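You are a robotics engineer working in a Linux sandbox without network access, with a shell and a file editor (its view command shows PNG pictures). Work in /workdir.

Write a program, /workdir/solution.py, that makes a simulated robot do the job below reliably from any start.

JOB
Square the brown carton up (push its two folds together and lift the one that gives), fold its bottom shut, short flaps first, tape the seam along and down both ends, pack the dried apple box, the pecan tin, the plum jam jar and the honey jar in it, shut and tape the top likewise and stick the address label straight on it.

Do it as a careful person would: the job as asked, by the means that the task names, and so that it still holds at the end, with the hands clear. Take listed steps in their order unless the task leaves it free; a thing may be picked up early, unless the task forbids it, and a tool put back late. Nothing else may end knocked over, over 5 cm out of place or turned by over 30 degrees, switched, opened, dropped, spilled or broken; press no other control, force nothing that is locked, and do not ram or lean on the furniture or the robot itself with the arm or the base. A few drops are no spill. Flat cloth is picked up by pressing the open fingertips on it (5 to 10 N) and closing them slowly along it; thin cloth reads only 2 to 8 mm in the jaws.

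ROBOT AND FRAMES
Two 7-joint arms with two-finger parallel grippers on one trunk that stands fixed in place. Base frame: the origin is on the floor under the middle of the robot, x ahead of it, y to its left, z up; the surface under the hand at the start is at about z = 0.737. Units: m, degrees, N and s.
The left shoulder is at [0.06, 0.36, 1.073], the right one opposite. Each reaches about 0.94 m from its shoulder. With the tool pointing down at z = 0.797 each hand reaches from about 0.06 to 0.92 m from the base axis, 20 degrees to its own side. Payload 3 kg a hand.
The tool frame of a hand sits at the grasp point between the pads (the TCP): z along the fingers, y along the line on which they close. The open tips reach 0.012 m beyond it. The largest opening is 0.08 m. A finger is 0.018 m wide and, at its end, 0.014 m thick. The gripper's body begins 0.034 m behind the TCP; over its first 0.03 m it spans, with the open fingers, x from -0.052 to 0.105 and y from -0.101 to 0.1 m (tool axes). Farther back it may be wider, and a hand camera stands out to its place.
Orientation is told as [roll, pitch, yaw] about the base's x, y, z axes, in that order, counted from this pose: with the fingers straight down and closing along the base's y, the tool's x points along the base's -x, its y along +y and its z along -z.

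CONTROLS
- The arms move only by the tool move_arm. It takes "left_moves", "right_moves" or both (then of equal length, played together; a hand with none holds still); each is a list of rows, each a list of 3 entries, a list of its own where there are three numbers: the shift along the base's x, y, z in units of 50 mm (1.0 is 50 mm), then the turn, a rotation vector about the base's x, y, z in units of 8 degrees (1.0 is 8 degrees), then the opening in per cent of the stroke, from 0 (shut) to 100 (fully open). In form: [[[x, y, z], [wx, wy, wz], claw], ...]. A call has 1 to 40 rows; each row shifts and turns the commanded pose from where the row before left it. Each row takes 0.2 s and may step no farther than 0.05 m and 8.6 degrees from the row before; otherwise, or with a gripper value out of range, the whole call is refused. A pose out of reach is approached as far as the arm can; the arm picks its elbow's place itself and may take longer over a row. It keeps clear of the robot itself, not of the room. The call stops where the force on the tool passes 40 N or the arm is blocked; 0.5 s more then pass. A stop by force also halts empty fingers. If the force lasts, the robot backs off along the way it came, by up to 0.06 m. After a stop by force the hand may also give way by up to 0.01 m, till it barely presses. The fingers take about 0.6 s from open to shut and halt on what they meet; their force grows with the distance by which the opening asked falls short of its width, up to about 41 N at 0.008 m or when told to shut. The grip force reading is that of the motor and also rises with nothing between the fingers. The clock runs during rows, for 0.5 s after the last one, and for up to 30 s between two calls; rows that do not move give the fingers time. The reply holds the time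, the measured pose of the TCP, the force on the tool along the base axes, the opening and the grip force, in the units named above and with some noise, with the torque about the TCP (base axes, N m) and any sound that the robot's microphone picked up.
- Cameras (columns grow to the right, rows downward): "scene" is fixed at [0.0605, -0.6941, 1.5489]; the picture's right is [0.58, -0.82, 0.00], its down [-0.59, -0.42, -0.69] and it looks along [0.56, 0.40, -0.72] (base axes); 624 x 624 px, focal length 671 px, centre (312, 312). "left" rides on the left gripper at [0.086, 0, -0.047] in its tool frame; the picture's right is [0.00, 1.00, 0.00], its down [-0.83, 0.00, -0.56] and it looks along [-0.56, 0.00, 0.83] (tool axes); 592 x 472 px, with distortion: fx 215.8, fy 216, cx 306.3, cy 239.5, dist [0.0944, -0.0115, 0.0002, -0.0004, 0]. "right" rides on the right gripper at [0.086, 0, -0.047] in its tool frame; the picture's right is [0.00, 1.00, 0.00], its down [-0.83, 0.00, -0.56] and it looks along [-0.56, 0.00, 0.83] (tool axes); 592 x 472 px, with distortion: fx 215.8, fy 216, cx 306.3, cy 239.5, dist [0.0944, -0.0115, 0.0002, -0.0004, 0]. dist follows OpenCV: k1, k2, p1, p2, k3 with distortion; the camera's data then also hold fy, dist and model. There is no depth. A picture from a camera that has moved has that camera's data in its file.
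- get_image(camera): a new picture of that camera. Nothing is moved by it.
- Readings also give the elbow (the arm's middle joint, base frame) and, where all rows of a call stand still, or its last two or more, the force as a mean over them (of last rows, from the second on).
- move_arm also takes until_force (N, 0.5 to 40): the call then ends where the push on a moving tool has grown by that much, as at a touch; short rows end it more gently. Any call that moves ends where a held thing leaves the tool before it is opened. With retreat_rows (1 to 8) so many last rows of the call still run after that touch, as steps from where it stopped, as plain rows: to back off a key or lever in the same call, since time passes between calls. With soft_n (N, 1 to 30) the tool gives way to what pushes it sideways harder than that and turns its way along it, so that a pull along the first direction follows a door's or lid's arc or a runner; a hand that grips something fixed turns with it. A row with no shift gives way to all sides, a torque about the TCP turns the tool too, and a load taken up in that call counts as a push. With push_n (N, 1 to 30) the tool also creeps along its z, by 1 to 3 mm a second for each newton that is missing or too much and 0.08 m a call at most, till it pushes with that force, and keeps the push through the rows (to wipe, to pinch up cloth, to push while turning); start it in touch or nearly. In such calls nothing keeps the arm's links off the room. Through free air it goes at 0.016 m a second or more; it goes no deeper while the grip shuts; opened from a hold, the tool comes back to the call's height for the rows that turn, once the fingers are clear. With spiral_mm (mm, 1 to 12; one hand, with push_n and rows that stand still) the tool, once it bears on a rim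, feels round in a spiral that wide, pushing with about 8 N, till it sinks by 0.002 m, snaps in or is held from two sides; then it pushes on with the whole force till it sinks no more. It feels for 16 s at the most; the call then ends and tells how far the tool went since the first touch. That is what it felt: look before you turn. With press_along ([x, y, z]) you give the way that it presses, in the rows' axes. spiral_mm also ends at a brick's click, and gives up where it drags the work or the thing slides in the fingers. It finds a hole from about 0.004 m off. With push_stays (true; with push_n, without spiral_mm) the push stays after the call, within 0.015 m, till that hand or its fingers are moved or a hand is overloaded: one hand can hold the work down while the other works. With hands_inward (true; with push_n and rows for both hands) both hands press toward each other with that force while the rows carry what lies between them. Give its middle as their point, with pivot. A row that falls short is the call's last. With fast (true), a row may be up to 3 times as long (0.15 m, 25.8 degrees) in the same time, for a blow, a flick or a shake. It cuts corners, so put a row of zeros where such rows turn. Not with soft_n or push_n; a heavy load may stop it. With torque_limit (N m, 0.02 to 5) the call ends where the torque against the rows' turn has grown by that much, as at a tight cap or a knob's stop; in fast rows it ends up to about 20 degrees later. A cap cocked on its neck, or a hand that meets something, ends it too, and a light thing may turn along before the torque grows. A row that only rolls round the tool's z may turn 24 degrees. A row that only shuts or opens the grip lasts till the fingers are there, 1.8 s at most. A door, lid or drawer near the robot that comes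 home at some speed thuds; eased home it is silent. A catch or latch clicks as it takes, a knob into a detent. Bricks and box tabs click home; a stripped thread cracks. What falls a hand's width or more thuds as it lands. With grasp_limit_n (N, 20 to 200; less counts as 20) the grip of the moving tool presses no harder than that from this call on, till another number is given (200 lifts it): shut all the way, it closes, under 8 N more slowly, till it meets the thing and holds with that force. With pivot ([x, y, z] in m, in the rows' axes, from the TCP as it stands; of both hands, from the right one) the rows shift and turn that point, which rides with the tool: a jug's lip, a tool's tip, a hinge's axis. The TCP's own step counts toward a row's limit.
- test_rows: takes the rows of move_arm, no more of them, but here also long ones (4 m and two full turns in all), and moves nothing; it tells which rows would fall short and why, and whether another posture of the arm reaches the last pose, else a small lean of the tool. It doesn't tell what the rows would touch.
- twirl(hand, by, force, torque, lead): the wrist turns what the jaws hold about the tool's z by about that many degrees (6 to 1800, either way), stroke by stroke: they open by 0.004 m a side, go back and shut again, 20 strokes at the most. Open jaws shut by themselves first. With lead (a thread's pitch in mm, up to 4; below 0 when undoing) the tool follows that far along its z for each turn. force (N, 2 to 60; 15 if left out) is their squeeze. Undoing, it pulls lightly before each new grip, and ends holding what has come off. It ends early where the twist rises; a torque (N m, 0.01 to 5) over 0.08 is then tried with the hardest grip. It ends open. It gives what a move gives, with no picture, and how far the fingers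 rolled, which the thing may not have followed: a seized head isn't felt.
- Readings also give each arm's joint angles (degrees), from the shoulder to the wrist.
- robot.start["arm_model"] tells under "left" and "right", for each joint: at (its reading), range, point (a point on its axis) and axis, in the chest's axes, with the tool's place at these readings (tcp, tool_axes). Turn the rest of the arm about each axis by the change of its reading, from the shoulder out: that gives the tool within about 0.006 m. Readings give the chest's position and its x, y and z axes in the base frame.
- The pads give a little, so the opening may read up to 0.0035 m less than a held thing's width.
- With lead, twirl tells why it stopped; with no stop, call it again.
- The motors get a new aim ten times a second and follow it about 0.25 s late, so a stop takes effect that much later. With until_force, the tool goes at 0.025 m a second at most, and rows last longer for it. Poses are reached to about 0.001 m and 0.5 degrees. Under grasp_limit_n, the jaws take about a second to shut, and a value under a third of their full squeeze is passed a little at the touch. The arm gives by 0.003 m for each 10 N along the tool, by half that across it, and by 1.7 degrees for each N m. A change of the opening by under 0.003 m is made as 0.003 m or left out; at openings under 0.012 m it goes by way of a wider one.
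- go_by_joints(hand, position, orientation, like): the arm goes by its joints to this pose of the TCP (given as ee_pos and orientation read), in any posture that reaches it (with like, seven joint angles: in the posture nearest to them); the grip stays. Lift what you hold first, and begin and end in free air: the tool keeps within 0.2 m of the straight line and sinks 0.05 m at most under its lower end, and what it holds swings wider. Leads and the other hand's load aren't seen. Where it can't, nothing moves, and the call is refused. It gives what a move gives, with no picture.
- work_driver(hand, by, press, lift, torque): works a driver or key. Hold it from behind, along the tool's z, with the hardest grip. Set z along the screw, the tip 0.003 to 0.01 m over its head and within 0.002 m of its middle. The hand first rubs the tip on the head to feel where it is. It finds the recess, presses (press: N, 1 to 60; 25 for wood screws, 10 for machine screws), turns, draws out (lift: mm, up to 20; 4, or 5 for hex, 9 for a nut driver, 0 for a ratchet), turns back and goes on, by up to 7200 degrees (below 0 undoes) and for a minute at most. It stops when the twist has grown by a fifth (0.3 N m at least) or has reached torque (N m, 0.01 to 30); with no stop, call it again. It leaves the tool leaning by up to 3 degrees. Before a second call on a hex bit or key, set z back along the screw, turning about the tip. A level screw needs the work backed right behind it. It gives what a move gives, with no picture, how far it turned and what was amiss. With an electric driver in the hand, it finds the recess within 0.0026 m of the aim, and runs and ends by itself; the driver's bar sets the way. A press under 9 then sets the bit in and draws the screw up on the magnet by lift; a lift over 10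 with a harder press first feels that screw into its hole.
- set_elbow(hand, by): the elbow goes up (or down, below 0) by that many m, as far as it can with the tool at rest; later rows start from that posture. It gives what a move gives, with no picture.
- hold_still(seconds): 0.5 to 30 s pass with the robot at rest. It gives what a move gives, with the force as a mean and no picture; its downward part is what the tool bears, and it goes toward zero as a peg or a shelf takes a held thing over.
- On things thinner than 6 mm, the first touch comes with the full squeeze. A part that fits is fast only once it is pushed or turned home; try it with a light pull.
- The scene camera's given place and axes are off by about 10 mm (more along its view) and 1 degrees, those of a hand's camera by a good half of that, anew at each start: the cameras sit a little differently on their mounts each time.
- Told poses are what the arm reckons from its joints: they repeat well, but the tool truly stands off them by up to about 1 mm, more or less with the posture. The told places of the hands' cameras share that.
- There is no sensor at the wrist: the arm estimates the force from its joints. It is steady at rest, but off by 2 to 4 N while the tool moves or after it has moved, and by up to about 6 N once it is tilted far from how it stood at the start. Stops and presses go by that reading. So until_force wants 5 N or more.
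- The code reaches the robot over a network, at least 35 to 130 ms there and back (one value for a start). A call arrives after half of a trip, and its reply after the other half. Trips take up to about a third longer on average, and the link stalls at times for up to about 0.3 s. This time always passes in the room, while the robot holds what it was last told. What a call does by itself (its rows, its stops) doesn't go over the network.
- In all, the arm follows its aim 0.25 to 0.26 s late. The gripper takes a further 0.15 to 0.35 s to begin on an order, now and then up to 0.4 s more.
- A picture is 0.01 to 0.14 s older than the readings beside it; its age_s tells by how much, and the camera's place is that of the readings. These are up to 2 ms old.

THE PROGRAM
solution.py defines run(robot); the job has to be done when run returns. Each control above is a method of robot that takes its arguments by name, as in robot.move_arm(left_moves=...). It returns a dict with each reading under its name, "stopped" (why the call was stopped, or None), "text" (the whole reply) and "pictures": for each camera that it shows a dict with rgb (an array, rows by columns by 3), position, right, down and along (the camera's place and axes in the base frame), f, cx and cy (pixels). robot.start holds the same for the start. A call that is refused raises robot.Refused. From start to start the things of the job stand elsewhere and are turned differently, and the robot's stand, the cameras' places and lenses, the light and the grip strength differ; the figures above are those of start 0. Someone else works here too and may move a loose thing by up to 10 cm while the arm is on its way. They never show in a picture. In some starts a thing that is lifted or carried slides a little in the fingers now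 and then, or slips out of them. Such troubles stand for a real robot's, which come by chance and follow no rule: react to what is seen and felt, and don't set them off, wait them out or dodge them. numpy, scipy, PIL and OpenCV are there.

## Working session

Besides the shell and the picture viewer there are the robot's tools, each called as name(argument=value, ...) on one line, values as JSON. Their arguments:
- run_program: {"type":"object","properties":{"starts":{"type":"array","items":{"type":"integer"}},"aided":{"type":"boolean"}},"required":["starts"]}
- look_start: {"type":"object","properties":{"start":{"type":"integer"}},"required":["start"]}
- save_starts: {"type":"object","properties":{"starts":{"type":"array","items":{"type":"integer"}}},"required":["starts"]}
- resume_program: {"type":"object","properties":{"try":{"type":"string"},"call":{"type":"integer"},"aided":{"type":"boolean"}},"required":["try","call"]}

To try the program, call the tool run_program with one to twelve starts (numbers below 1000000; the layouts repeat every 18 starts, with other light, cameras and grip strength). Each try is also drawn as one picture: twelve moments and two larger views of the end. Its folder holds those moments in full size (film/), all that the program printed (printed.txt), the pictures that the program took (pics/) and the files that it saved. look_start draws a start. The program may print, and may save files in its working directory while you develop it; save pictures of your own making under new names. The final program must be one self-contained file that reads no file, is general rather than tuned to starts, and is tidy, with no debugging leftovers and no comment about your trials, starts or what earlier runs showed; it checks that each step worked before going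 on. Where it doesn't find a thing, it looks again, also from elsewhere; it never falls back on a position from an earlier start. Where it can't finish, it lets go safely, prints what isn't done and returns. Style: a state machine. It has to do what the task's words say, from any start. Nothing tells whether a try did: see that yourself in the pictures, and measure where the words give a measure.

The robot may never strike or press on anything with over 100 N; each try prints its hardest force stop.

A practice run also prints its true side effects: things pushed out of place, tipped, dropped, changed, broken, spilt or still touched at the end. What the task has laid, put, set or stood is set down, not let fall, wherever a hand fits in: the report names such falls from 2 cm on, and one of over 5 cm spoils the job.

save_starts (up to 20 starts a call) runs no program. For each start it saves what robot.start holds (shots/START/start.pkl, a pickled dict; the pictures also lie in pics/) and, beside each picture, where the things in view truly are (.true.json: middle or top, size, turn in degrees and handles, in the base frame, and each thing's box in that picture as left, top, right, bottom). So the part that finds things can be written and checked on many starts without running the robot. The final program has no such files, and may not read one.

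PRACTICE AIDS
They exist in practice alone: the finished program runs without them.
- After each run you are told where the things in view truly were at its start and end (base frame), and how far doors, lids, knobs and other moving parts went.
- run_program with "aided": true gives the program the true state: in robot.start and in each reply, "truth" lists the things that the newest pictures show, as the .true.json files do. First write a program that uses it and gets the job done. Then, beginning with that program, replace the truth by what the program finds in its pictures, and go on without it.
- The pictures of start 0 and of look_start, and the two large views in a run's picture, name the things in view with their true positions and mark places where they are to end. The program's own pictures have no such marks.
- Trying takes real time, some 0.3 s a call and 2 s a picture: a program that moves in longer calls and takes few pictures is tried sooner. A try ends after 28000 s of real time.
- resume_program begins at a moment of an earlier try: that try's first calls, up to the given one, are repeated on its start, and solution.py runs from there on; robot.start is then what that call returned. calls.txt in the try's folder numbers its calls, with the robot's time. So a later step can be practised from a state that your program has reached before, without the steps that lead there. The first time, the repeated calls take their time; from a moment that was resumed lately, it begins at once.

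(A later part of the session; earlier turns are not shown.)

```bash
cd /workdir && cat src/c_vision.py src/d_things.py
```

```text
# --------------------------------------------------------------------------- pictures

CAMERA_AT = vec(0.086, 0, -0.047)
CAMERA_AXES = rot(Y, -34.1) @ rot(Z, 90)
TABLE_HUE, CARD_HUE = vec(-0.25, 0.07), vec(0.19, -0.51)


def hues(rgb):
    """Log red/green and log blue/green: the colour without its brightness."""
    level = np.log(rgb + 4.0)
    return level[..., ::2] - level[..., 1:2]


class Camera:
    """What is learnt about one hand camera: its mount's error and its colour cast."""

    def __init__(self):
        self.mount = np.zeros(6)
        self.gain = np.ones(3, np.float32)
        self.table_hue = None

    def balance(self, rgb, valid):
        """Take the colour cast from a picture that is mostly table and card."""
        hue = hues(cv2.blur(rgb, (5, 5)))[valid & (rgb.mean(2) > 70)]
        found = []
        for usual in (TABLE_HUE, CARD_HUE):
            near = hue[np.linalg.norm(hue - usual, axis=1) < 0.28]
            if len(near) < 500:
                raise Trouble("the table and the carton are not in view")
            count, a, b = np.histogram2d(*near.T, bins=28)
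            i, j = np.unravel_index(cv2.GaussianBlur(count, (0, 0), 1).argmax(), count.shape)
            found.append(np.median(near[np.linalg.norm(near - (a[i], b[j]), axis=1) < 0.08], 0))
        cast = (found[0] - TABLE_HUE + found[1] - CARD_HUE) / 2
        self.gain = np.exp(-np.float32([cast[0], 0, cast[1]]))
        self.table_hue = found[0] - cast


class View:
    """One undistorted picture of a hand camera, sorted into colours."""

    def __init__(self, camera, picture, hand_pose, opening):
        self.camera = camera
        self.told_place = np.array(picture["position"], float)
        told = np.array([picture[k] for k in ("right", "down", "along")], float).T
        self.told_axes = Rotation.from_matrix(told).as_matrix()
        self.focal = vec(picture["f"], picture.get("fy", picture["f"]))
        self.centre = vec(picture["cx"], picture["cy"])
        lens = np.array([[self.focal[0], 0, self.centre[0]], [0, self.focal[1], self.centre[1]], [0, 0, 1]])
        raw = np.asarray(picture["rgb"], np.float32)
        self.size = raw.shape[1::-1]
        maps = cv2.initUndistortRectifyMap(lens, vec(*picture.get("dist", [0] * 5)), None, lens, self.size, cv2.CV_32F)
        rgb = np.clip(cv2.remap(raw, *maps, cv2.INTER_CUBIC), 0, 255)
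        framed = cv2.erode(cv2.remap(np.ones(raw.shape[:2], np.uint8), *maps, cv2.INTER_NEAREST), np.ones((5, 5)))
        self.valid = (framed > 0) & ~self.cover(self.fingers(hand_pose, opening))
        if camera.table_hue is None:
            camera.balance(rgb, self.valid)
        self.rgb = rgb * camera.gain
        self.colours = self.sort_colours()

    @staticmethod
    def fingers(hand_pose, opening):
        place, axes = hand_pose
        parts = []
        for s in (1, -1):
            rings = [[(x, s * (opening / 2 + y), z) for x in (-0.016, 0.016) for y in (-0.006, thick)]
                     for z, thick in ((0.019, 0.021), (-0.05, 0.04))]
            parts.append(np.array(rings) @ axes.T + place)
        return parts

    def sort_colours(self):
        sharp, soft = (cv2.GaussianBlur(self.rgb, (0, 0), blur) for blur in (0.8, 2.5))
        off_table, off_card = (np.linalg.norm(hues(sharp) - h, axis=2) for h in (self.camera.table_hue, CARD_HUE))
        plain = self.valid & ((off_table < 0.06) | (off_card < 0.1))
        level = np.percentile(sharp.mean(2)[plain], 70) if plain.sum() > 2000 else 135.0

        def polar(rgb):
            a, b = np.moveaxis(hues(rgb), 2, 0)
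            return np.degrees(np.arctan2(b, a)), np.hypot(a, b), rgb.mean(2) / level

        def tinted(image, first, last, weakest, darkest):
            return ((image[0] - first) % 360 < last - first) & (image[1] > weakest) & (image[2] > darkest)

        sharp, soft = polar(sharp), polar(soft)
        _, strength, light = sharp
        white = (strength < np.minimum(0.2, 1.5 * off_table)) & (light > min(1.2, 205 / level))
        cream = tinted(soft, -112, -62, 0.12, min(1.25, 200 / level))
        colours = {
            "table": (off_table < 0.15) & (light > 0.3) & (light < 1.5) & ~white,
            "card": tinted(sharp, -88, -52, 0.28, 0.15) & (strength < 0.85),
            "orange": tinted(sharp, -92, -50, 0.76, 0.15),
            "red": tinted(sharp, -35, 25, 0.5, 0.3),
            "green": tinted(sharp, -158, -112, 0.3, 0.2),
            "blue": tinted(sharp, 112, 156, 0.4, 0.15) & (off_table > 0.2),
            "pink": tinted(soft, -45, 25, 0.1, 0.9) & (soft[1] < 0.6),
            "cream": cream,
            "white": white,
            "dark": light < 0.55,
        }
        return {name: mask & self.valid for name, mask in colours.items()}

    def mask(self, names):
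        """Pixels of any of the named colours; 'not' before them gives all others."""
        words = names.split()
        hit = np.any([self.colours[w] for w in words if w != "not"], axis=0)
        return self.valid & ~hit if words[0] == "not" else hit

    def pose(self):
        mount = self.camera.mount
        return self.told_place + self.told_axes @ mount[:3], self.told_axes @ matrix(mount[3:])

    def project(self, points):
        place, axes = self.pose()
        local = (points - place) @ axes
        return local[..., :2] / np.maximum(local[..., 2:], 0.01) * self.focal + self.centre

    def ground(self, pixels, height):
        """Where the rays through these pixels meet the level at that height."""
        place, axes = self.pose()
        flat = (np.asarray(pixels, float) - self.centre) / self.focal
        rays = np.concatenate([flat, np.ones_like(flat[..., :1])], -1) @ axes.T
        return place + rays * (height - place[2]) / np.minimum(rays[..., 2:], -0.05)

    def cover(self, solid):
        """The pixels that the solid would cover."""
        image = np.zeros(self.size[::-1], np.uint8)
        for part in solid:
            corners = np.round(16 * self.project(part.reshape(-1, 3))).astype(np.int32)
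            cv2.fillConvexPoly(image, cv2.convexHull(corners), 1, shift=4)
        return image > 0

    def lookup(self, image, pixels):
        """The image's values at these pixels, zero outside it."""
        x, y = np.moveaxis(np.rint(pixels).astype(np.int32), -1, 0)
        inside = (x >= 0) & (y >= 0) & (x < self.size[0]) & (y < self.size[1])
        return image[y * inside, x * inside] * inside


# --------------------------------------------------------------------------- model fitting

def corners_of(solid):
    return np.concatenate([part.reshape(-1, 3) for part in solid])


def outline(view, solid, spacing=5.0):
    """Points of the solid's outline: (corner, corner, share) each, their pixels and outward normals."""
    first, second, start = [], [], 0
    for part in solid:
        k = part.shape[1]
        ring = np.arange(k) + start
        first += [ring, ring + k, ring]
        second += [np.roll(ring, -1), np.roll(ring, -1) + k, ring + k]
        start += 2 * k
    first, second = np.concatenate(first), np.concatenate(second)
    corners = corners_of(solid)
    flat = view.project(corners)
    run = flat[second] - flat[first]
    length = np.linalg.norm(run, axis=1)
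    count = np.clip(np.round(length / spacing), 0, 60).astype(int)
    edge = np.repeat(np.arange(len(count)), count)
    share = ((np.arange(len(edge)) - np.repeat(np.cumsum(count) - count, count) + 0.5) / count[edge])[:, None]
    pixels = view.project(corners[first[edge]] * (1 - share) + corners[second[edge]] * share)
    normals = run[edge, ::-1] * (1, -1) / length[edge, None]
    free = np.ones((2, len(edge)), bool)
    probes = np.array([pixels + 0.05 * normals, pixels - 0.05 * normals])
    for part in solid:
        hull = cv2.convexHull(view.project(part.reshape(-1, 3)).astype(np.float32))[:, 0].astype(float)
        inward = (np.roll(hull, -1, 0) - hull)[:, ::-1] * (-1, 1)
        free &= ~(probes @ inward.T > (hull * inward).sum(1)).all(2)
    normals *= np.where(free[0], 1, -1)[:, None]
    cover = view.cover(solid)
    keep = (free[0] ^ free[1]) & view.lookup(view.valid & ~cover, pixels + 4 * normals)
    keep &= view.lookup(view.valid & cover, pixels - 4 * normals)
    return (first[edge][keep], second[edge][keep], share[keep]), pixels[keep], normals[keep]


def find_edges(view, pixels, normals, inner, outer, reach):
    """How far along each normal the inner colours give way to the outer ones (nan: nowhere)."""
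    if not len(pixels):
        return np.zeros(0)
    steps = np.arange(-reach - 5, reach + 6)
    lines = pixels[:, None] + steps[None, :, None] * normals[:, None]
    is_in, is_out = (view.lookup(view.mask(names), lines).astype(float) for names in (inner, outer))
    at = np.arange(5, len(steps) - 5)
    score = sum(is_in[:, at - k] for k in range(1, 5)) * sum(is_out[:, at + k] for k in range(1, 5)) / 16
    best = (score - 0.2 * (steps[at] / reach) ** 2).argmax(1)
    rows = np.arange(len(pixels))
    near = lines[rows[:, None], best[:, None] + np.arange(1, 10)].astype(np.float32)
    profile = cv2.remap(view.rgb, near[..., 0], near[..., 1], cv2.INTER_LINEAR)
    inside, outside = profile[:, :2].mean(1), profile[:, -2:].mean(1)
    grey = outside / (np.linalg.norm(outside, axis=1, keepdims=True) + 1e-6)
    change = inside - outside
    change -= 0.85 * grey * (change * grey).sum(1, keepdims=True)
    drop = np.maximum(-np.diff((profile * change[:, None]).sum(2)), 0) ** 2
    fine = (drop * (np.arange(8) - 3.5)).sum(1) / (drop.sum(1) + 1e-6)
    return np.where(score[rows, best] >= 0.5, steps[at][best] + fine, np.nan)


def fit(views, model, guess, slack, inner, outer="table", reaches=(10, 5, 3)):
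    """Adjust the numbers of a model, each within about its slack, to the outlines in the views.

    Returns them and the share of the outline that was found where the model has it.
    """
    guess, slack = np.array(guess, float), np.array(slack, float)
    shift = np.zeros(len(guess))
    for reach in reaches:
        solid = model(guess + shift * slack)
        marks, total = [], 0
        for view in views:
            (i, j, share), pixels, normals = outline(view, solid)
            offset = find_edges(view, pixels, normals, inner, outer, reach)
            ok = np.isfinite(offset)
            total += len(ok)
            marks.append((view, i[ok], j[ok], share[ok], normals[ok], (pixels * normals).sum(1)[ok] + offset[ok]))

        def misses(s):
            corners = corners_of(model(guess + s * slack))
            return np.concatenate([(v.project(corners[i] * (1 - t) + corners[j] * t) * n).sum(1) - seen
                                   for v, i, j, t, n, seen in marks])

        here = misses(shift)
        slope = np.array([(misses(shift + 0.01 * e) - here) / 0.01 for e in np.eye(len(shift))]).T
        for scale in np.geomspace(reach / 2, max(0.6, reach / 6), 6):
            weighted = slope.T / (1 + (here / scale) ** 2)
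            shift -= np.linalg.solve(weighted @ slope + 2 * np.eye(len(shift)), weighted @ here + 2 * shift)
            here = misses(shift)
    fit.debug = here  #DEV
    return guess + shift * slack, (np.abs(here) < 1.5).sum() / max(total, 20)


def scores(views, probes, poses, height):
    """How well each pose (x, y, yaw) puts the probes (points, colours, weight) on their colours."""
    total = np.zeros(len(poses))
    c, s = cos(poses[:, 2:]), sin(poses[:, 2:])
    for points, names, weight in probes:
        x, y, z = np.asarray(points, float).reshape(-1, 3).T
        world = np.stack([poses[:, :1] + c * x - s * y, poses[:, 1:2] + s * x + c * y, height + z + 0 * c], -1)
        hits = seen = 0
        for view in views:
            code = view.lookup(view.valid + view.mask(names).astype(np.uint8), view.project(world))
            hits, seen = hits + (code > 1).sum(1), seen + (code > 0).sum(1)
        total += weight * hits / np.maximum(seen, 0.7 * len(x))
    return total


def grid(*axes):
    return np.stack(np.meshgrid(*axes, indexing="ij"), -1).reshape(-1, len(axes)).astype(float)


def span(middle, half, step):
    return middle + np.arange(-round(half / step), round(half / step) + 1) * step


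def search(views, probes, poses, height):
    score = scores(views, probes, poses, height)
    return poses[score.argmax()], score.max()


def frame(length, width, z, count=5):
    """Points round a rectangle."""
    along, across = np.linspace(-1, 1, count) * 0.8, (-1, 1)
    return np.vstack([grid(along, across, [0]), grid(across, along, [0])]) * (length / 2, width / 2, 0) + Z * z


def circle(radius, z):
    return drum(radius, 0, z=z)[0, ::2]


# --------------------------------------------------------------------------- the things

class Shape:
    """One way that a thing can rest: its solid, the blocks that bound it and the colours on and round it."""

    def __init__(self, solid, probes, turns, inner, outer="table", bounds=None):
        self.solid, self.probes, self.turns = solid, probes, turns
        self.inner, self.outer, self.bounds = inner, outer, bounds or solid
        self.size = np.ptp(corners_of(solid), axis=0)

    def find(self, views, table, places):
        """The best match among the places (x, y, 0) on a table of that height."""
        first = scores(views, self.probes[:2], places, table)
        poses = (places[np.argsort(-first)[:500], None] + grid([0], [0], self.turns)).reshape(-1, 3)
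        score, matches = scores(views, self.probes, poses, table), []
        while len(matches) < 4 and score.max() >= (0.45 if matches else 0):
            guess = poses[score.argmax()]
            pose, edges = fit(views, lambda p: placed(self.solid, p, table), guess, (0.01, 0.01, 8),
                              self.inner, self.outer)
            colours = scores(views, self.probes, pose[None], table)[0]
            matches.append(Found(self, pose, table, 0.6 * colours + 0.4 * edges))
            score[np.linalg.norm((poses - guess)[:, :2], axis=1) < 0.05] = 0
        return max(matches, key=lambda match: match.trust)


class Frame:
    """A level frame on the table."""

    def __init__(self, pose, table):
        self.pose, self.yaw = vec(*pose[:3]), pose[2]
        self.origin, self.axes = vec(pose[0], pose[1], table), rot(Z, pose[2])

    def at(self, x, y, z):
        return self.origin + self.axes @ vec(x, y, z)

    def moved(self, along):
        return Frame([*self.at(along, 0, 0)[:2], self.yaw], self.origin[2])

    def __call__(self, *poses):
        """These tool poses, given in this frame, in the base frame."""
        return [(self.origin + self.axes @ place, self.axes @ axes) for place, axes in poses]

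    def local(self, points):
        return (points - self.origin) @ self.axes


class Found(Frame):
    """Where a thing was seen, and how far the pictures bear that out (0 to 1)."""

    def __init__(self, shape, pose, table, trust):
        super().__init__(pose, table)
        self.shape, self.trust = shape, trust
        self.blocks = placed(shape.bounds, pose, table)


def box_shape(length, width, height, colour):
    probes = [(frame(length - 0.012, width - 0.008, height - 0.004), colour, 0.4),
              (grid(span(0, 0.04, 0.01), (-0.01, 0.01), [height / 2]), colour + " white", 0.3),
              (frame(length + 0.04, width + 0.04, height / 2), "not " + colour, 0.3)]
    bounds = [block(length + 0.005, width + 0.005, height)]
    return Shape([block(length, width, height)], probes, range(0, 180, 10), "not table card", bounds=bounds)


def jar_shape(lid):
    probes = [(np.vstack([circle(0.008, JAR_HEIGHT), circle(0.016, JAR_HEIGHT)]), lid, 0.5),
              (circle(0.02, JAR_HEIGHT / 2), "not table", 0.2),
              (circle(0.042, JAR_HEIGHT), "not white " + lid, 0.3)]
    bounds = [drum(JAR_RADIUS + 0.004, JAR_HEIGHT)]
    return Shape([drum(JAR_RADIUS, JAR_HEIGHT)], probes, [0], "not table", bounds=bounds)


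def gun_shape():
    """The origin is the middle of the roll; x points to the nose."""
    handle = block(0.127, 0.021, 0.032, -0.1255, -0.027, 0.013)
    probes = [(circle(0.02, 0.057), "red", 0.3), (circle(0.047, 0.056), "orange", 0.3),
              (grid(span(-0.13, 0.05, 0.01), [-0.027], [0.04]), "red", 0.4)]
    bounds = [drum(0.058, 0.058), handle, block(0.08, 0.06, 0.058, 0.08, -0.045)]
    return Shape([drum(0.054, 0.049, z=0.007), handle], probes, range(0, 360, 4), "orange red", bounds=bounds)


def label_shape():
    """The label on its feeder; x points from its free end into the feeder."""
    probes = [(frame(0.104, 0.068, FEEDER_HEIGHT), "white", 0.5),
              (frame(0.14, 0.1, FEEDER_HEIGHT), "table dark card", 0.5)]
    return Shape([block(0.115, 0.077, 0.001, z=FEEDER_HEIGHT)], probes, range(-72, 73, 6), "white", "table dark card",
                 [block(0.142, 0.12, FEEDER_HEIGHT + 0.003, 0.014)])


def leaflet_shape():
    """The origin is the middle of its lower edge; x points to where it leans."""
    up = vec(sin(28), 0, cos(28))
    across = span(0, 0.2, 0.025)
    probes = [(grid([0], (-0.02, 0, 0.02), [0]) + up * 0.015, "white", 0.05),
              (grid([-0.015], (-0.02, 0, 0.02), [0]), "table card", 0.05),
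              (np.vstack([grid([0], across, [0]) + up * rise for rise in (0.015, 0.04)]), "white", 0.4),
              (grid([-0.015], across, [0]), "table card", 0.3),
              (grid([0.01], (-0.25, -0.235, 0.235, 0.25), [0]), "not white", 0.2)]
    board, with_stand = (slab(-Y * 0.211, Y * 0.422, up * 0.3, np.cross(Y, up) * depth) for depth in (0.003, 0.17))
    return Shape([board], probes, range(-45, 46, 3), "white", bounds=[with_stand])


JAR_RADIUS, JAR_HEIGHT, FEEDER_HEIGHT = 0.0255, 0.057, 0.075
APPLES, PECANS, JAM, HONEY = GOODS = ("dried apple box", "pecan tin", "plum jam jar", "honey jar")
CARTON, GUN, LABEL, LEAFLET = "carton", "tape gun", "address label", "leaflet"
SHAPES = {
    APPLES: [box_shape(0.105, 0.052, 0.034, "green")],
    PECANS: [box_shape(0.09, 0.054, 0.03, "blue")],
    JAM: [jar_shape("pink")],
    HONEY: [jar_shape("cream")],
    GUN: [gun_shape()],
    LABEL: [label_shape()],
    LEAFLET: [leaflet_shape()],
}


def table_outline(views, table, inside):
    """The corners of the table top that holds the point inside."""
    xs, ys = span(0.75, 0.6, 0.01), span(-0.15, 1.0, 0.01)
    cells = grid(xs, ys, [table])
    votes = np.zeros(len(cells))
    for view in views:
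        say = 2.0 * view.mask("table") - view.mask("not table white card")
        votes += view.lookup(say, view.project(cells))
    top = (votes > 0) | (np.linalg.norm(cells[:, :2] - inside[:2], axis=1) < 0.12)
    top = cv2.morphologyEx(top.reshape(len(xs), -1).astype(np.uint8), cv2.MORPH_OPEN, np.ones((3, 3)))
    _, parts = cv2.connectedComponents(cv2.dilate(top, np.ones((7, 7))))
    main = (top > 0) & (parts == np.bincount(parts[top > 0]).argmax())
    points = cells[main.ravel()]
    fits = [(np.percentile((points @ rot(Z, yaw))[:, :2], (0.5, 99.5), axis=0), yaw) for yaw in range(-45, 45)]
    (low, high), yaw = min(fits, key=lambda f: np.prod(f[0][1] - f[0][0]))
    return placed([block(*(high - low), 1.0, *(high + low) / 2, -0.5)], (0, 0, yaw), table)[0]
```

```bash
cd /workdir && cat src/f_plan.py src/z_dev.py tools/build.sh tools/l.sh tools/ed.py tools/st.py
```

```text
# --------------------------------------------------------------------------- room and reach

SHOULDER = {hand: vec(0.06, 0.36 * SIDE[hand], 1.073) for hand in HANDS}
PALM = np.vstack([
    grid((-0.03, 0, 0.03), span(0, 0.1, 0.025), (-0.036, -0.07, -0.1)),
    grid((-0.052, 0.055, 0.08, 0.105), (-0.024, 0, 0.024), (-0.035, -0.07)),
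    grid((-0.088, -0.06), (-0.03, 0, 0.03), (-0.11, -0.135, -0.16)),
    *(circle(0.046, z) for z in (-0.11, -0.15)),
    *(circle(0.06, z) for z in (-0.18, -0.22, -0.26)),
])


def hand_points(pose, claw=100):
    """Points on the hand and the wrist."""
    half = 0.0004 * claw
    fingers = [grid((-HALF_FINGER, HALF_FINGER), (-half - thick, -half, half, half + thick), [z])
               for z, thick in ((TIP, 0.014), (-0.012, 0.018), (-0.03, 0.026))]
    return np.vstack([PALM, *fingers]) @ pose[1].T + pose[0]


def solid_points(solid):
    """Points along the edges of a solid."""
    points = []
    for part in solid:
        for ends in (np.roll(part, 1, 1), part[::-1]):
            for a, b in zip(part.reshape(-1, 3), ends.reshape(-1, 3)):
                points.append(np.linspace(a, b, 1 + int(norm(b - a) / 0.025), endpoint=False))
    return np.vstack(points)


def in_tool(points, grasp):
    return (points - grasp[0]) @ grasp[1]


def distance(points, part):
    """How far the points lie outside a block or a drum, at least; below 0 inside it."""
    edges = np.array([part[0, 1], part[0, -1], part[1, 0]]) - part[0, 0]
    size, offsets = np.linalg.norm(edges, axis=1), points - part.mean((0, 1))
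    a, b, c = np.moveaxis(np.abs(offsets @ (edges.T / size)) - size / 2, -1, 0)
    if len(part[0]) > 4:
        a = b = np.linalg.norm(np.cross(offsets, unit(edges[2])), axis=-1) - norm(part[0, 0] - part[0].mean(0))
    return np.maximum(np.maximum(a, b), c)


def twist(axes):
    """How far the tool is turned about its fingers, apart from its lean."""
    turn = axes @ DOWN
    return np.degrees(np.arctan2(turn[..., 1, 0] - turn[..., 0, 1], turn[..., 0, 0] + turn[..., 1, 1]))


def wrist_angle(hand, place, axes):
    """About what the last joint reads in this pose."""
    arm = place - SHOULDER[hand]
    ahead = np.degrees(np.arctan2(arm[..., 1], arm[..., 0]))
    aside = axes[..., 1, 2] * cos(ahead) - axes[..., 0, 2] * sin(ahead)
    return wrap(SIDE[hand] * (twist(axes) - ahead + 85 * aside) + 45) - 45


def reach(hand, place, axes):
    """By how much the arm could stretch farther."""
    arm = place - 0.207 * axes[..., 2] - SHOULDER[hand]
    along = (arm * axes[..., 2]).sum(-1)
    return 0.71 - np.hypot(along, np.sqrt((arm ** 2).sum(-1) - along ** 2) - 0.088)


def ease(hand, place, axes):
    """How far the arm is from being stretched out, folded up or at the end of its last joint."""
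    unfolded = np.linalg.norm(place - 0.207 * axes[..., 2] - SHOULDER[hand], axis=-1) - 0.23
    turn_left = 164 - np.abs(wrist_angle(hand, place, axes) + 45)
    return np.minimum(np.minimum(reach(hand, place, axes), unfolded), 0.002 * turn_left)


def blend(hand, start, goal):
    """Poses on the way from start to goal, with the wrist turning the way that it can go."""
    turn = SIDE[hand] * (wrist_angle(hand, *goal) - wrist_angle(hand, *start))
    turn += wrap(twist(goal[1]) - twist(start[1]) - turn)
    ends = [np.r_[place, rotvec(axes @ DOWN @ rot(Z, -twist(axes))), twist(start[1]) + extra]
            for (place, axes), extra in ((start, 0), (goal, turn))]
    count = 2 + int(max(norm(goal[0] - start[0]) / 0.038, norm((ends[1] - ends[0])[3:]) / 7))
    return [(v[:3], matrix(v[3:6]) @ rot(Z, v[6]) @ DOWN) for v in np.linspace(*ends, count)]


def within_reach(hand, pose, height):
    """The pose lifted to at least that height and drawn in as far as the arm needs."""
    place, axes = pose
    if place[2] >= height:
        return pose
    place = vec(place[0], place[1], height)
    while reach(hand, place, axes) < 0.012:
        place = place + 0.005 * unit((SHOULDER[hand] - place) * (1, 1, 0))
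    return place, axes


def viewpoint(hand, target, away, yaw, tilt):
    """A pose from which the hand's camera looks at target, as near to that yaw and tilt as it can."""
    ahead = bearing(target - SHOULDER[hand])
    for share in np.linspace(0, 1, 11):
        level, slant = heading(yaw + share * wrap(ahead - yaw)), tilt + share * max(0, 55 - tilt)
        along, down = leaning(level, slant), leaning(level, slant + 90)
        axes = np.array([np.cross(down, along), down, along]).T @ CAMERA_AXES.T
        place = target - along * away - axes @ CAMERA_AT
        if ease(hand, place, axes) > 0.02:
            break
    return place, axes


class Sweep:
    """The room that a stage of the work needs round the carton, and the poses that it must reach."""

    def __init__(self, poses, points, feet):
        self.poses, self.feet = poses, feet
        points = np.vstack([points] + [hand_points(pose) for hand in poses for pose in poses[hand]])
        points = points[np.argsort(points[:, 2])]
        _, lowest = np.unique(np.round(points[:, :2] / 0.015), axis=0, return_index=True)
        self.points = points[lowest][points[lowest, 2] < 0.3]


def squaring_sweep():
    squared = Frame((SQUARED_AT, 0, 0), 0)
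    poses = {"left": [fold_stop(3, 0), fold_stop(10, 0.06), fold_stop(16, SQUARE_SHIFT), fold_stop(25, 0.05, 85, 0.02)],
             "right": [fold_lift(2, -0.015, 15), fold_lift(50, 0, 35, 0.06), fold_lift(135, 0, 35, SQUARE_SHIFT)]}
    for hand in HANDS:
        poses[hand] += squared(stand_clamp(hand, 0, 0, 0.012), stand_clamp(hand, 90, 0, 0.03),
                               short_pair(hand, -10, 0.12), short_pair(hand, 90, 0.05))
    tubes = [placed(lying_carton(shear), (SQUARED_AT + WIDTH / 2 * cos(shear), 0, 0), 0) for shear in (60, 135)]
    points = solid_points(lying_carton(2) + tubes[0] + tubes[1] + [drum(0.153, 0, SQUARED_AT)])
    feet = np.vstack([grid((-0.205, 0.12), (-0.05, 0.05), [0]), corners_of([block(0.25, 0.18, 0, SQUARED_AT)])])
    return Sweep(poses, points, feet)


def closing_sweep():
    poses = {hand: [] for hand in HANDS}
    points = [solid_points(resting(carton(90, (90,) * 4, (-85, 0, 0, 0))) + [block(0.31, 0.18, 0.1, z=0.05)])]
    for hinge in (BOTTOM_HINGE, TOP_HINGE):
        poses["left"] += [seam_hold(hinge, 0.06), edge_hold(hinge, 0)]
        for stage in ((0.15, hinge - 0.05, 105), (0.15, hinge + 0.06, 100), (-0.136, hinge - 0.05, 30),
                      (-0.136, hinge + 0.01, 30), (-0.16, hinge - 0.05, 50)):
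            place, axes = gun_pose(*stage)
            poses["right"].append((place, axes))
            points.append(in_tool(solid_points(SHAPES[GUN][0].solid), GUN_GRASP) @ axes.T + place)
    for hand in HANDS:
        poses[hand] += [flip_clamp(hand, turned, 0, 0.012) for turned in (0, 180)]
        poses[hand] += [flip_clamp(hand, turned, 0.05) for turned in (45, 90, 135)]
        poses[hand] += [long_push(hand, BOTTOM_HINGE, 95, 0.04)]
    poses["left"] += [flap_brace(0, 0.04), long_push("left", TOP_HINGE, -25, 0.08, 88)]
    poses["right"] += [long_push("right", TOP_HINGE, -75, 0.1, 75), box_slot(1, 0.02, 0.24), box_slot(-1, 0.03, 0.03),
                       short_push(-1, -10, 0.085, 45), short_push(1, -10, 0.085, 45)]
    return Sweep(poses, np.vstack(points), corners_of([block(0.25, 0.18, 0)]))


class Room:
    """The table and what stands on it."""

    def __init__(self, table, top):
        self.table, self.top, self.things = table, top, {}

    def places(self, step, border=0.0):
        """Places (x, y, 0) all over the part of the table that the arms may get to."""
        places = grid(span(0.62, 0.38, step), span(-0.2, 0.75, step), [0])
        return places[distance(places + Z * self.table, self.top) < -border]

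    def clearance(self, points, names):
        """The least distance of a set of points (or of each of many) from the named things."""
        gaps = [distance(points, part).min(-1) for name in names for part in self.things[name].blocks]
        return np.min(gaps + [np.ones(points.shape[:-2])], axis=0)

    def others(self, *names):
        return [name for name in self.things if name not in names]

    def margins(self, sweep, spots):
        """For each spot: the room and reach to spare for the sweep, and how many goods are in its way."""
        origins, turns = spots * (1, 1, 0) + Z * self.table, np.array([rot(Z, yaw) for yaw in spots[:, 2]])
        spare = -distance(origins[:, None] + sweep.feet @ turns.swapaxes(1, 2), self.top).max(1)
        for hand, poses in sweep.poses.items():
            for place, axes in poses:
                spare = np.minimum(spare, ease(hand, origins + turns @ place, turns @ axes))
        in_way = np.zeros(len(spots))
        for batch in np.array_split(np.flatnonzero(spare > min(0, spare.max()) - 0.02), 20):
            points = origins[batch, None] + sweep.points @ turns[batch].swapaxes(1, 2)
            spare[batch] = np.minimum(spare[batch], self.clearance(points, (GUN, LABEL, LEAFLET)))
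            in_way[batch] = sum(self.clearance(points, [name]) < 0.01 for name in GOODS if name in self.things)
        return spare, in_way



# ======================================================================= DEV ONLY
import pickle, base64, time, traceback, sys, zlib
np.set_printoptions(precision=1, suppress=True, linewidth=200)
TR = {}; FRESH = {}; NC = [0]; SHOTS = []
def log(*a):
    with open('log.txt', 'a') as f: print(*a, file=f)
def _f(v, k=1, d=0): return ','.join('%.*f' % (d, x * k) for x in v)
def _angles():
    return ' '.join(''.join(w[0] for w in n.split()[2:]) + '%d' % t['now'] for n, t in sorted(FRESH.items()) if 'now' in t and 'carton' in n and abs(t['now']) >= 2 and abs(t['now'] - 90) > 1 and 'back wall' not in n and 'right wall' not in n)
def _carton():
    t = FRESH.get('brown carton')
    return 'c%s y%.0f t%d' % (_f(t['centre'], 1000), t['yaw'], t['tilt']) if t else ''
def _take(r):
    tr = r.get('truth') or []
    if isinstance(tr, dict): tr = tr['things']
    FRESH.clear(); FRESH.update({t['name']: t for t in tr}); TR.update(FRESH)
def _where():
    f = sys._getframe(2); out = []
    while f:
        if isinstance(f.f_locals.get('self'), Worker) and f.f_code.co_name not in ('go', 'both', 'run', 'wrapped', 'push_long_flaps', 'roll', 'push', 'pinch'): out.append(f.f_code.co_name)
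        f = f.f_back
    return out[0] if out and out[0] != 'travel' else '>' + (out[1] if len(out) > 1 else '')
_call = Arms.call
def call(self, control, **k):
    NC[0] += 1
    try: r = _call(self, control, **k)
    except Trouble as e: log('#%d REFUSED' % NC[0], str(e)[:200]); raise
    _take(r)
    if control == 'get_image':
        h = k['camera']; p = dict(r['pictures'][h]); p['rgb'] = cv2.imencode('.png', np.asarray(p['rgb']))[1]
        with open('shots.pkl', 'ab') as f: pickle.dump(dict(n=NC[0], hand=h, pic=p, pose=self.pose(h), w=self.opening(h), T=dict(FRESH), tag=_where(), state=STATE[0]), f)
        log('#%d pic' % NC[0], h); return r
    hs = [h for h in HANDS if h + '_moves' in k or k.get('hand') == h or control == 'hold_still']
    s = ' | '.join('%s %s F%s w%.0f' % (h[0].upper(), _f(r[h + '_ee_pos'], 1000), _f(r[h + '_force']), r[h + '_grip_width'] * 1000) + (' M%s' % _f(r[h + '_moment'], 1, 1) if norm(r[h + '_moment']) > .45 else '') + (' e%.0f' % (1000 * norm(self.aim[h][0] - self.pose(h)[0])) if control == 'move_arm' and len(k[h + '_moves']) < 40 and norm(self.aim[h][0] - self.pose(h)[0]) > .003 else '') for h in hs)
    extra = ' '.join(l for l in r['text'].split('\n') if not l.startswith(('left_', 'right_', 'chest', 't:')) and 'joints allow' not in l and ' so far' not in l)
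    log('#%d' % NC[0], _where(), s, _angles(), _carton(), ('!! ' + extra[:230]) if extra.strip() else '')
    if 'reach' in extra: log('    joints', *[_f(r[h + '_joint angles']) for h in hs])
    return r
Arms.call = call
def true_pose(name):
    t = FRESH.get({GUN: 'red tape gun'}.get(name, name)) or TR.get({GUN: 'red tape gun'}.get(name, name))
    if not t: return None
    p = vec(*t['centre'][:2], t['yaw'] + (90 if name in (LABEL, LEAFLET) else 0))
    p[:2] += (rot(Z, p[2]) @ {GUN: vec(.036, .0095, 0), LEAFLET: vec(-.091, 0, 0)}.get(name, 0 * X))[:2]
    return p
_match = Worker.match
def match(self, name, *a, **k):
    m = _match(self, name, *a, **k); p = true_pose(name)
    log('   see', name, _f(m.pose, 1, 3), 'trust %.2f' % m.trust, 'shape%d' % SHAPES[name].index(m.shape), '' if p is None else 'err %s %.1f' % (_f(m.pose[:2] - p[:2], 1000), 0 if 'jar' in name else wrap(m.yaw - p[2], 180)))
    return m
Worker.match = match
_see = Worker.see_carton
def see_carton(self, *a, **k):
    r = _see(self, *a, **k); c = self.carton; s = ''
    for a, b in (('brown carton left wall', 'brown carton right wall'), ('brown carton', 'brown carton back wall')):
        if a in FRESH and b in FRESH: s = 'err %s' % _f(c.pose[:2] - (vec(*FRESH[a]['centre']) + FRESH[b]['centre'])[:2] / 2, 1000)
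    if 'brown carton' in FRESH: s += ' yaw %.1f' % wrap(c.yaw - FRESH['brown carton']['yaw'], 180)
    log('   see carton', _f(c.pose, 1, 3), r, 'trust %.2f' % c.trust, s, '|', _angles()); return r
Worker.see_carton = see_carton
STATE = ['']
def dump(job):
    d = {k: v for k, v in job.__dict__.items() if k not in ('arms', 'room', 'squaring', 'closing', 'held', 'reserved')}
    d['cams'] = {h: c.__dict__ for h, c in job.arms.cameras.items()}; d['claw'] = job.arms.claw
    d['room'] = job.room.table, job.room.top, {n: (f.pose, f.shape.solid if n == CARTON else SHAPES[n].index(f.shape)) for n, f in job.room.things.items()}
    return base64.b64encode(zlib.compress(pickle.dumps(d))).decode()
def load(job, text):
    d = pickle.loads(zlib.decompress(base64.b64decode(text)))
    for h, c in d.pop('cams').items(): job.arms.cameras[h].__dict__.update(c)
    job.arms.claw = d.pop('claw'); z, top, things = d.pop('room'); job.room = Room(z, top)
    for n, (p, s) in things.items():
        if n == CARTON: job.note_carton(s, p)
        else: job.room.things[n] = Found(SHAPES[n][s], p, z, 1)
    d.pop('visits'); job.__dict__.update(d)
def _wrap(name):
    inner = getattr(Job, name)
    def wrapped(self):
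        STATE[0] = name
        log('== %s @%d t%.0f real%.0f' % (name, NC[0], self.arms.reading['t'], time.time() - T0))
        with open('states.txt', 'a') as f: print(NC[0], name, dump(self), file=f)
        if name == STOP: raise SystemExit
        try: return inner(self)
        except Trouble as e:
            log('TROUBLE', name, e); NT[0] += 1
            if NT[0] > MAXT: raise SystemExit
            raise
    setattr(Job, name, wrapped)
for _n in Job.STEPS: _wrap(_n)
_feel = Job.feel_table
def feel(self):
    z = self.room.table; _feel(self); t = TR.get('red tape gun') or TR.get('pecan tin')
    if t: log('   table seen %.1f felt %.1f' % tuple(1000 * (v - t['foot_top_z'][0]) for v in (z, self.room.table)))
Job.feel_table = feel
T0 = time.time(); NT = [0]; STOP = None; RESUME = None; MAXT = 2
def run(robot):
    _take(robot.start); job = Job(robot)
    try:
        if RESUME: NC[0] = RESUME[0]; load(job, RESUME[2]); job.run(RESUME[1])
        else: job.run()
    except SystemExit: pass
    except Exception: log('CRASH', traceback.format_exc())
    log('END', STATE[0], 't%.0f real%.0f' % (job.arms.reading['t'], time.time() - T0))
#!/bin/bash
# build.sh final | build.sh dev [STOP=state] [MAXT=n] [from=rundir:state[:k]]
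cd /workdir; cat src/[a-y]_*.py | grep -v '#DEV' > solution.py
[ "$1" = final ] && exit
cat src/[a-y]_*.py > solution.py
cat src/z_dev.py >> solution.py; shift
for a in "$@"; do case $a in
 STOP=*) echo "STOP='${a#STOP=}'" >> solution.py;;
 MAXT=*) echo $a >> solution.py;;
 +*) cat ${a#+} >> solution.py;;
 from=*) IFS=: read d s k <<< "${a#from=}"; l=$(grep " $s " runs/$d/states.txt | sed -n "${k:-1}p"); set -- $l; echo "RESUME=($1,'$2','$3')" >> solution.py; echo resume $d call $1;;
esac; done
python3 -c "import ast;ast.parse(open('solution.py').read())"
#!/bin/bash
# l.sh run start [from-state] [to-state]  : compact log
f=/workdir/runs/$1_start$2/log.txt
awk -v a="== $3" -v b="== ${4:-ZZZ}" 'index($0,a)==1{p=1} index($0,b)==1{exit} p' $f | grep -v -E '^#[0-9]+ (pic|>look|>park|park|lift|release|>take|>put) ' | cut -c1-${W:-210}
"""usage: from ed import *; rep(file, old, new); fn(file, name, newtext) replaces a def/class block"""
import re,glob
def _p(f): return glob.glob('/workdir/src/%s_*.py'%f)[0] if len(f)==1 else f
def rep(f,a,b,n=1):
    p=_p(f); s=open(p).read()
    assert s.count(a)>=1, 'missing in %s: %s'%(f,a[:70])
    assert n==0 or s.count(a)==n, '%d times: %s'%(s.count(a),a[:70])
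    open(p,'w').write(s.replace(a,b))
def fn(f,name,new):
    p=_p(f); L=open(p).read().split('\n')
    idx=[i for i,l in enumerate(L) if re.match(r'( {4})?(def|class) %s\b'%name,l)]
    assert len(idx)==1,(name,idx)
    i=idx[0]; ind=len(L[i])-len(L[i].lstrip()); j=i+1
    while j<len(L) and (not L[j].strip() or len(L[j])-len(L[j].lstrip())>ind): j+=1
    if new.strip():
        while not L[j-1].strip(): j-=1
        L[i:j]=new.strip('\n').split('\n')
    else: L[i:j]=[]
    open(p,'w').write('\n'.join(L))
"""offline access to a dev run: job(run,state,k), shots(run), view(job,shot), plan(job, extra point sets)"""
import glob,pickle,os,sys
_src=''.join(open(f).read() for f in sorted(glob.glob('/workdir/src/[a-z]_*.py')))
open('/tmp/all.py','w').write(_src)
exec(compile(_src,'/tmp/all.py','exec'))
def log(*a): print(*a)
class _R:
    start=pickle.load(open('/workdir/shots/0/start.pkl','rb')); Refused=KeyError
def job(run,state=None,k=-1):
    L=[l.split() for l in open('/workdir/runs/%s/states.txt'%run)]
    L=[l for l in L if state in (None,l[1])]
    j=Job(_R()); load(j,L[k][2]); return j
def shots(run):
    out={}
    with open('/workdir/runs/%s/shots.pkl'%run,'rb') as f:
        while True:
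            try: s=pickle.load(f)
            except EOFError: return out
            s['pic']['rgb']=cv2.imdecode(s['pic']['rgb'],1); out[s['n']]=s
def view(j,s):
    FRESH.clear(); FRESH.update(s['T']); TR.update(s['T'])
    return View(j.arms.cameras[s['hand']],s['pic'],s['pose'],s['w'])
def draw(v,solids=(),pts=None,masks=None):
    im=np.ascontiguousarray(np.clip(v.rgb,0,255).astype(np.uint8))
    if masks: im[v.mask(masks)]=(255,0,255)
    for so in solids:
        for part in so:
            P=np.round(v.project(part)*16).astype(np.int32)
            for r in P: cv2.polylines(im,[r],True,(0,255,0),1,cv2.LINE_AA,4)
            if part.shape[1]==4:
                for a,b in zip(*P): cv2.line(im,tuple(map(int,a)),tuple(map(int,b)),(0,255,0),1,cv2.LINE_AA,4)
    if pts is not None:
        for p in v.project(pts): cv2.circle(im,(int(p[0]),int(p[1])),1,(255,0,0),-1)
    return im
def sheet(ims,cols=3,scale=1.0,out='/workdir/view/m.png'):
    h,w=max(i.shape[0] for i in ims),max(i.shape[1] for i in ims)
    ims=[np.pad(i,((0,h-i.shape[0]),(0,w-i.shape[1]),(0,0))) for i in ims]
    ims+= [ims[0]*0]*(-len(ims)%cols)
    m=np.vstack([np.hstack(ims[i:i+cols]) for i in range(0,len(ims),cols)])
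    cv2.imwrite(out,cv2.resize(m,None,fx=scale,fy=scale,interpolation=cv2.INTER_AREA if scale<1 else cv2.INTER_CUBIC)[...,::-1])
def plan(j,*sets):
    im=np.full((450,700,3),255,np.uint8)
    px=lambda p:np.stack([250-p[...,1]*500,(1.15-p[...,0])*500],-1).astype(np.int32)
    cv2.polylines(im,[px(j.room.top[0])],True,(0,0,0))
    for s,c in zip(sets,((255,0,0),(0,160,0),(0,0,255))):
        for p,q in zip(px(s),s):
            if q[2]-j.room.table<.08: cv2.circle(im,tuple(map(int,p)),1,c,-1)
    for n,f in j.room.things.items():
        for b in f.blocks: cv2.polylines(im,[cv2.convexHull(px(b.reshape(-1,3)))],True,(0,0,0))
        cv2.putText(im,n[:5],tuple(map(int,px(f.origin))),0,.4,(0,0,0))
    return im
def dump(job): return ''
```

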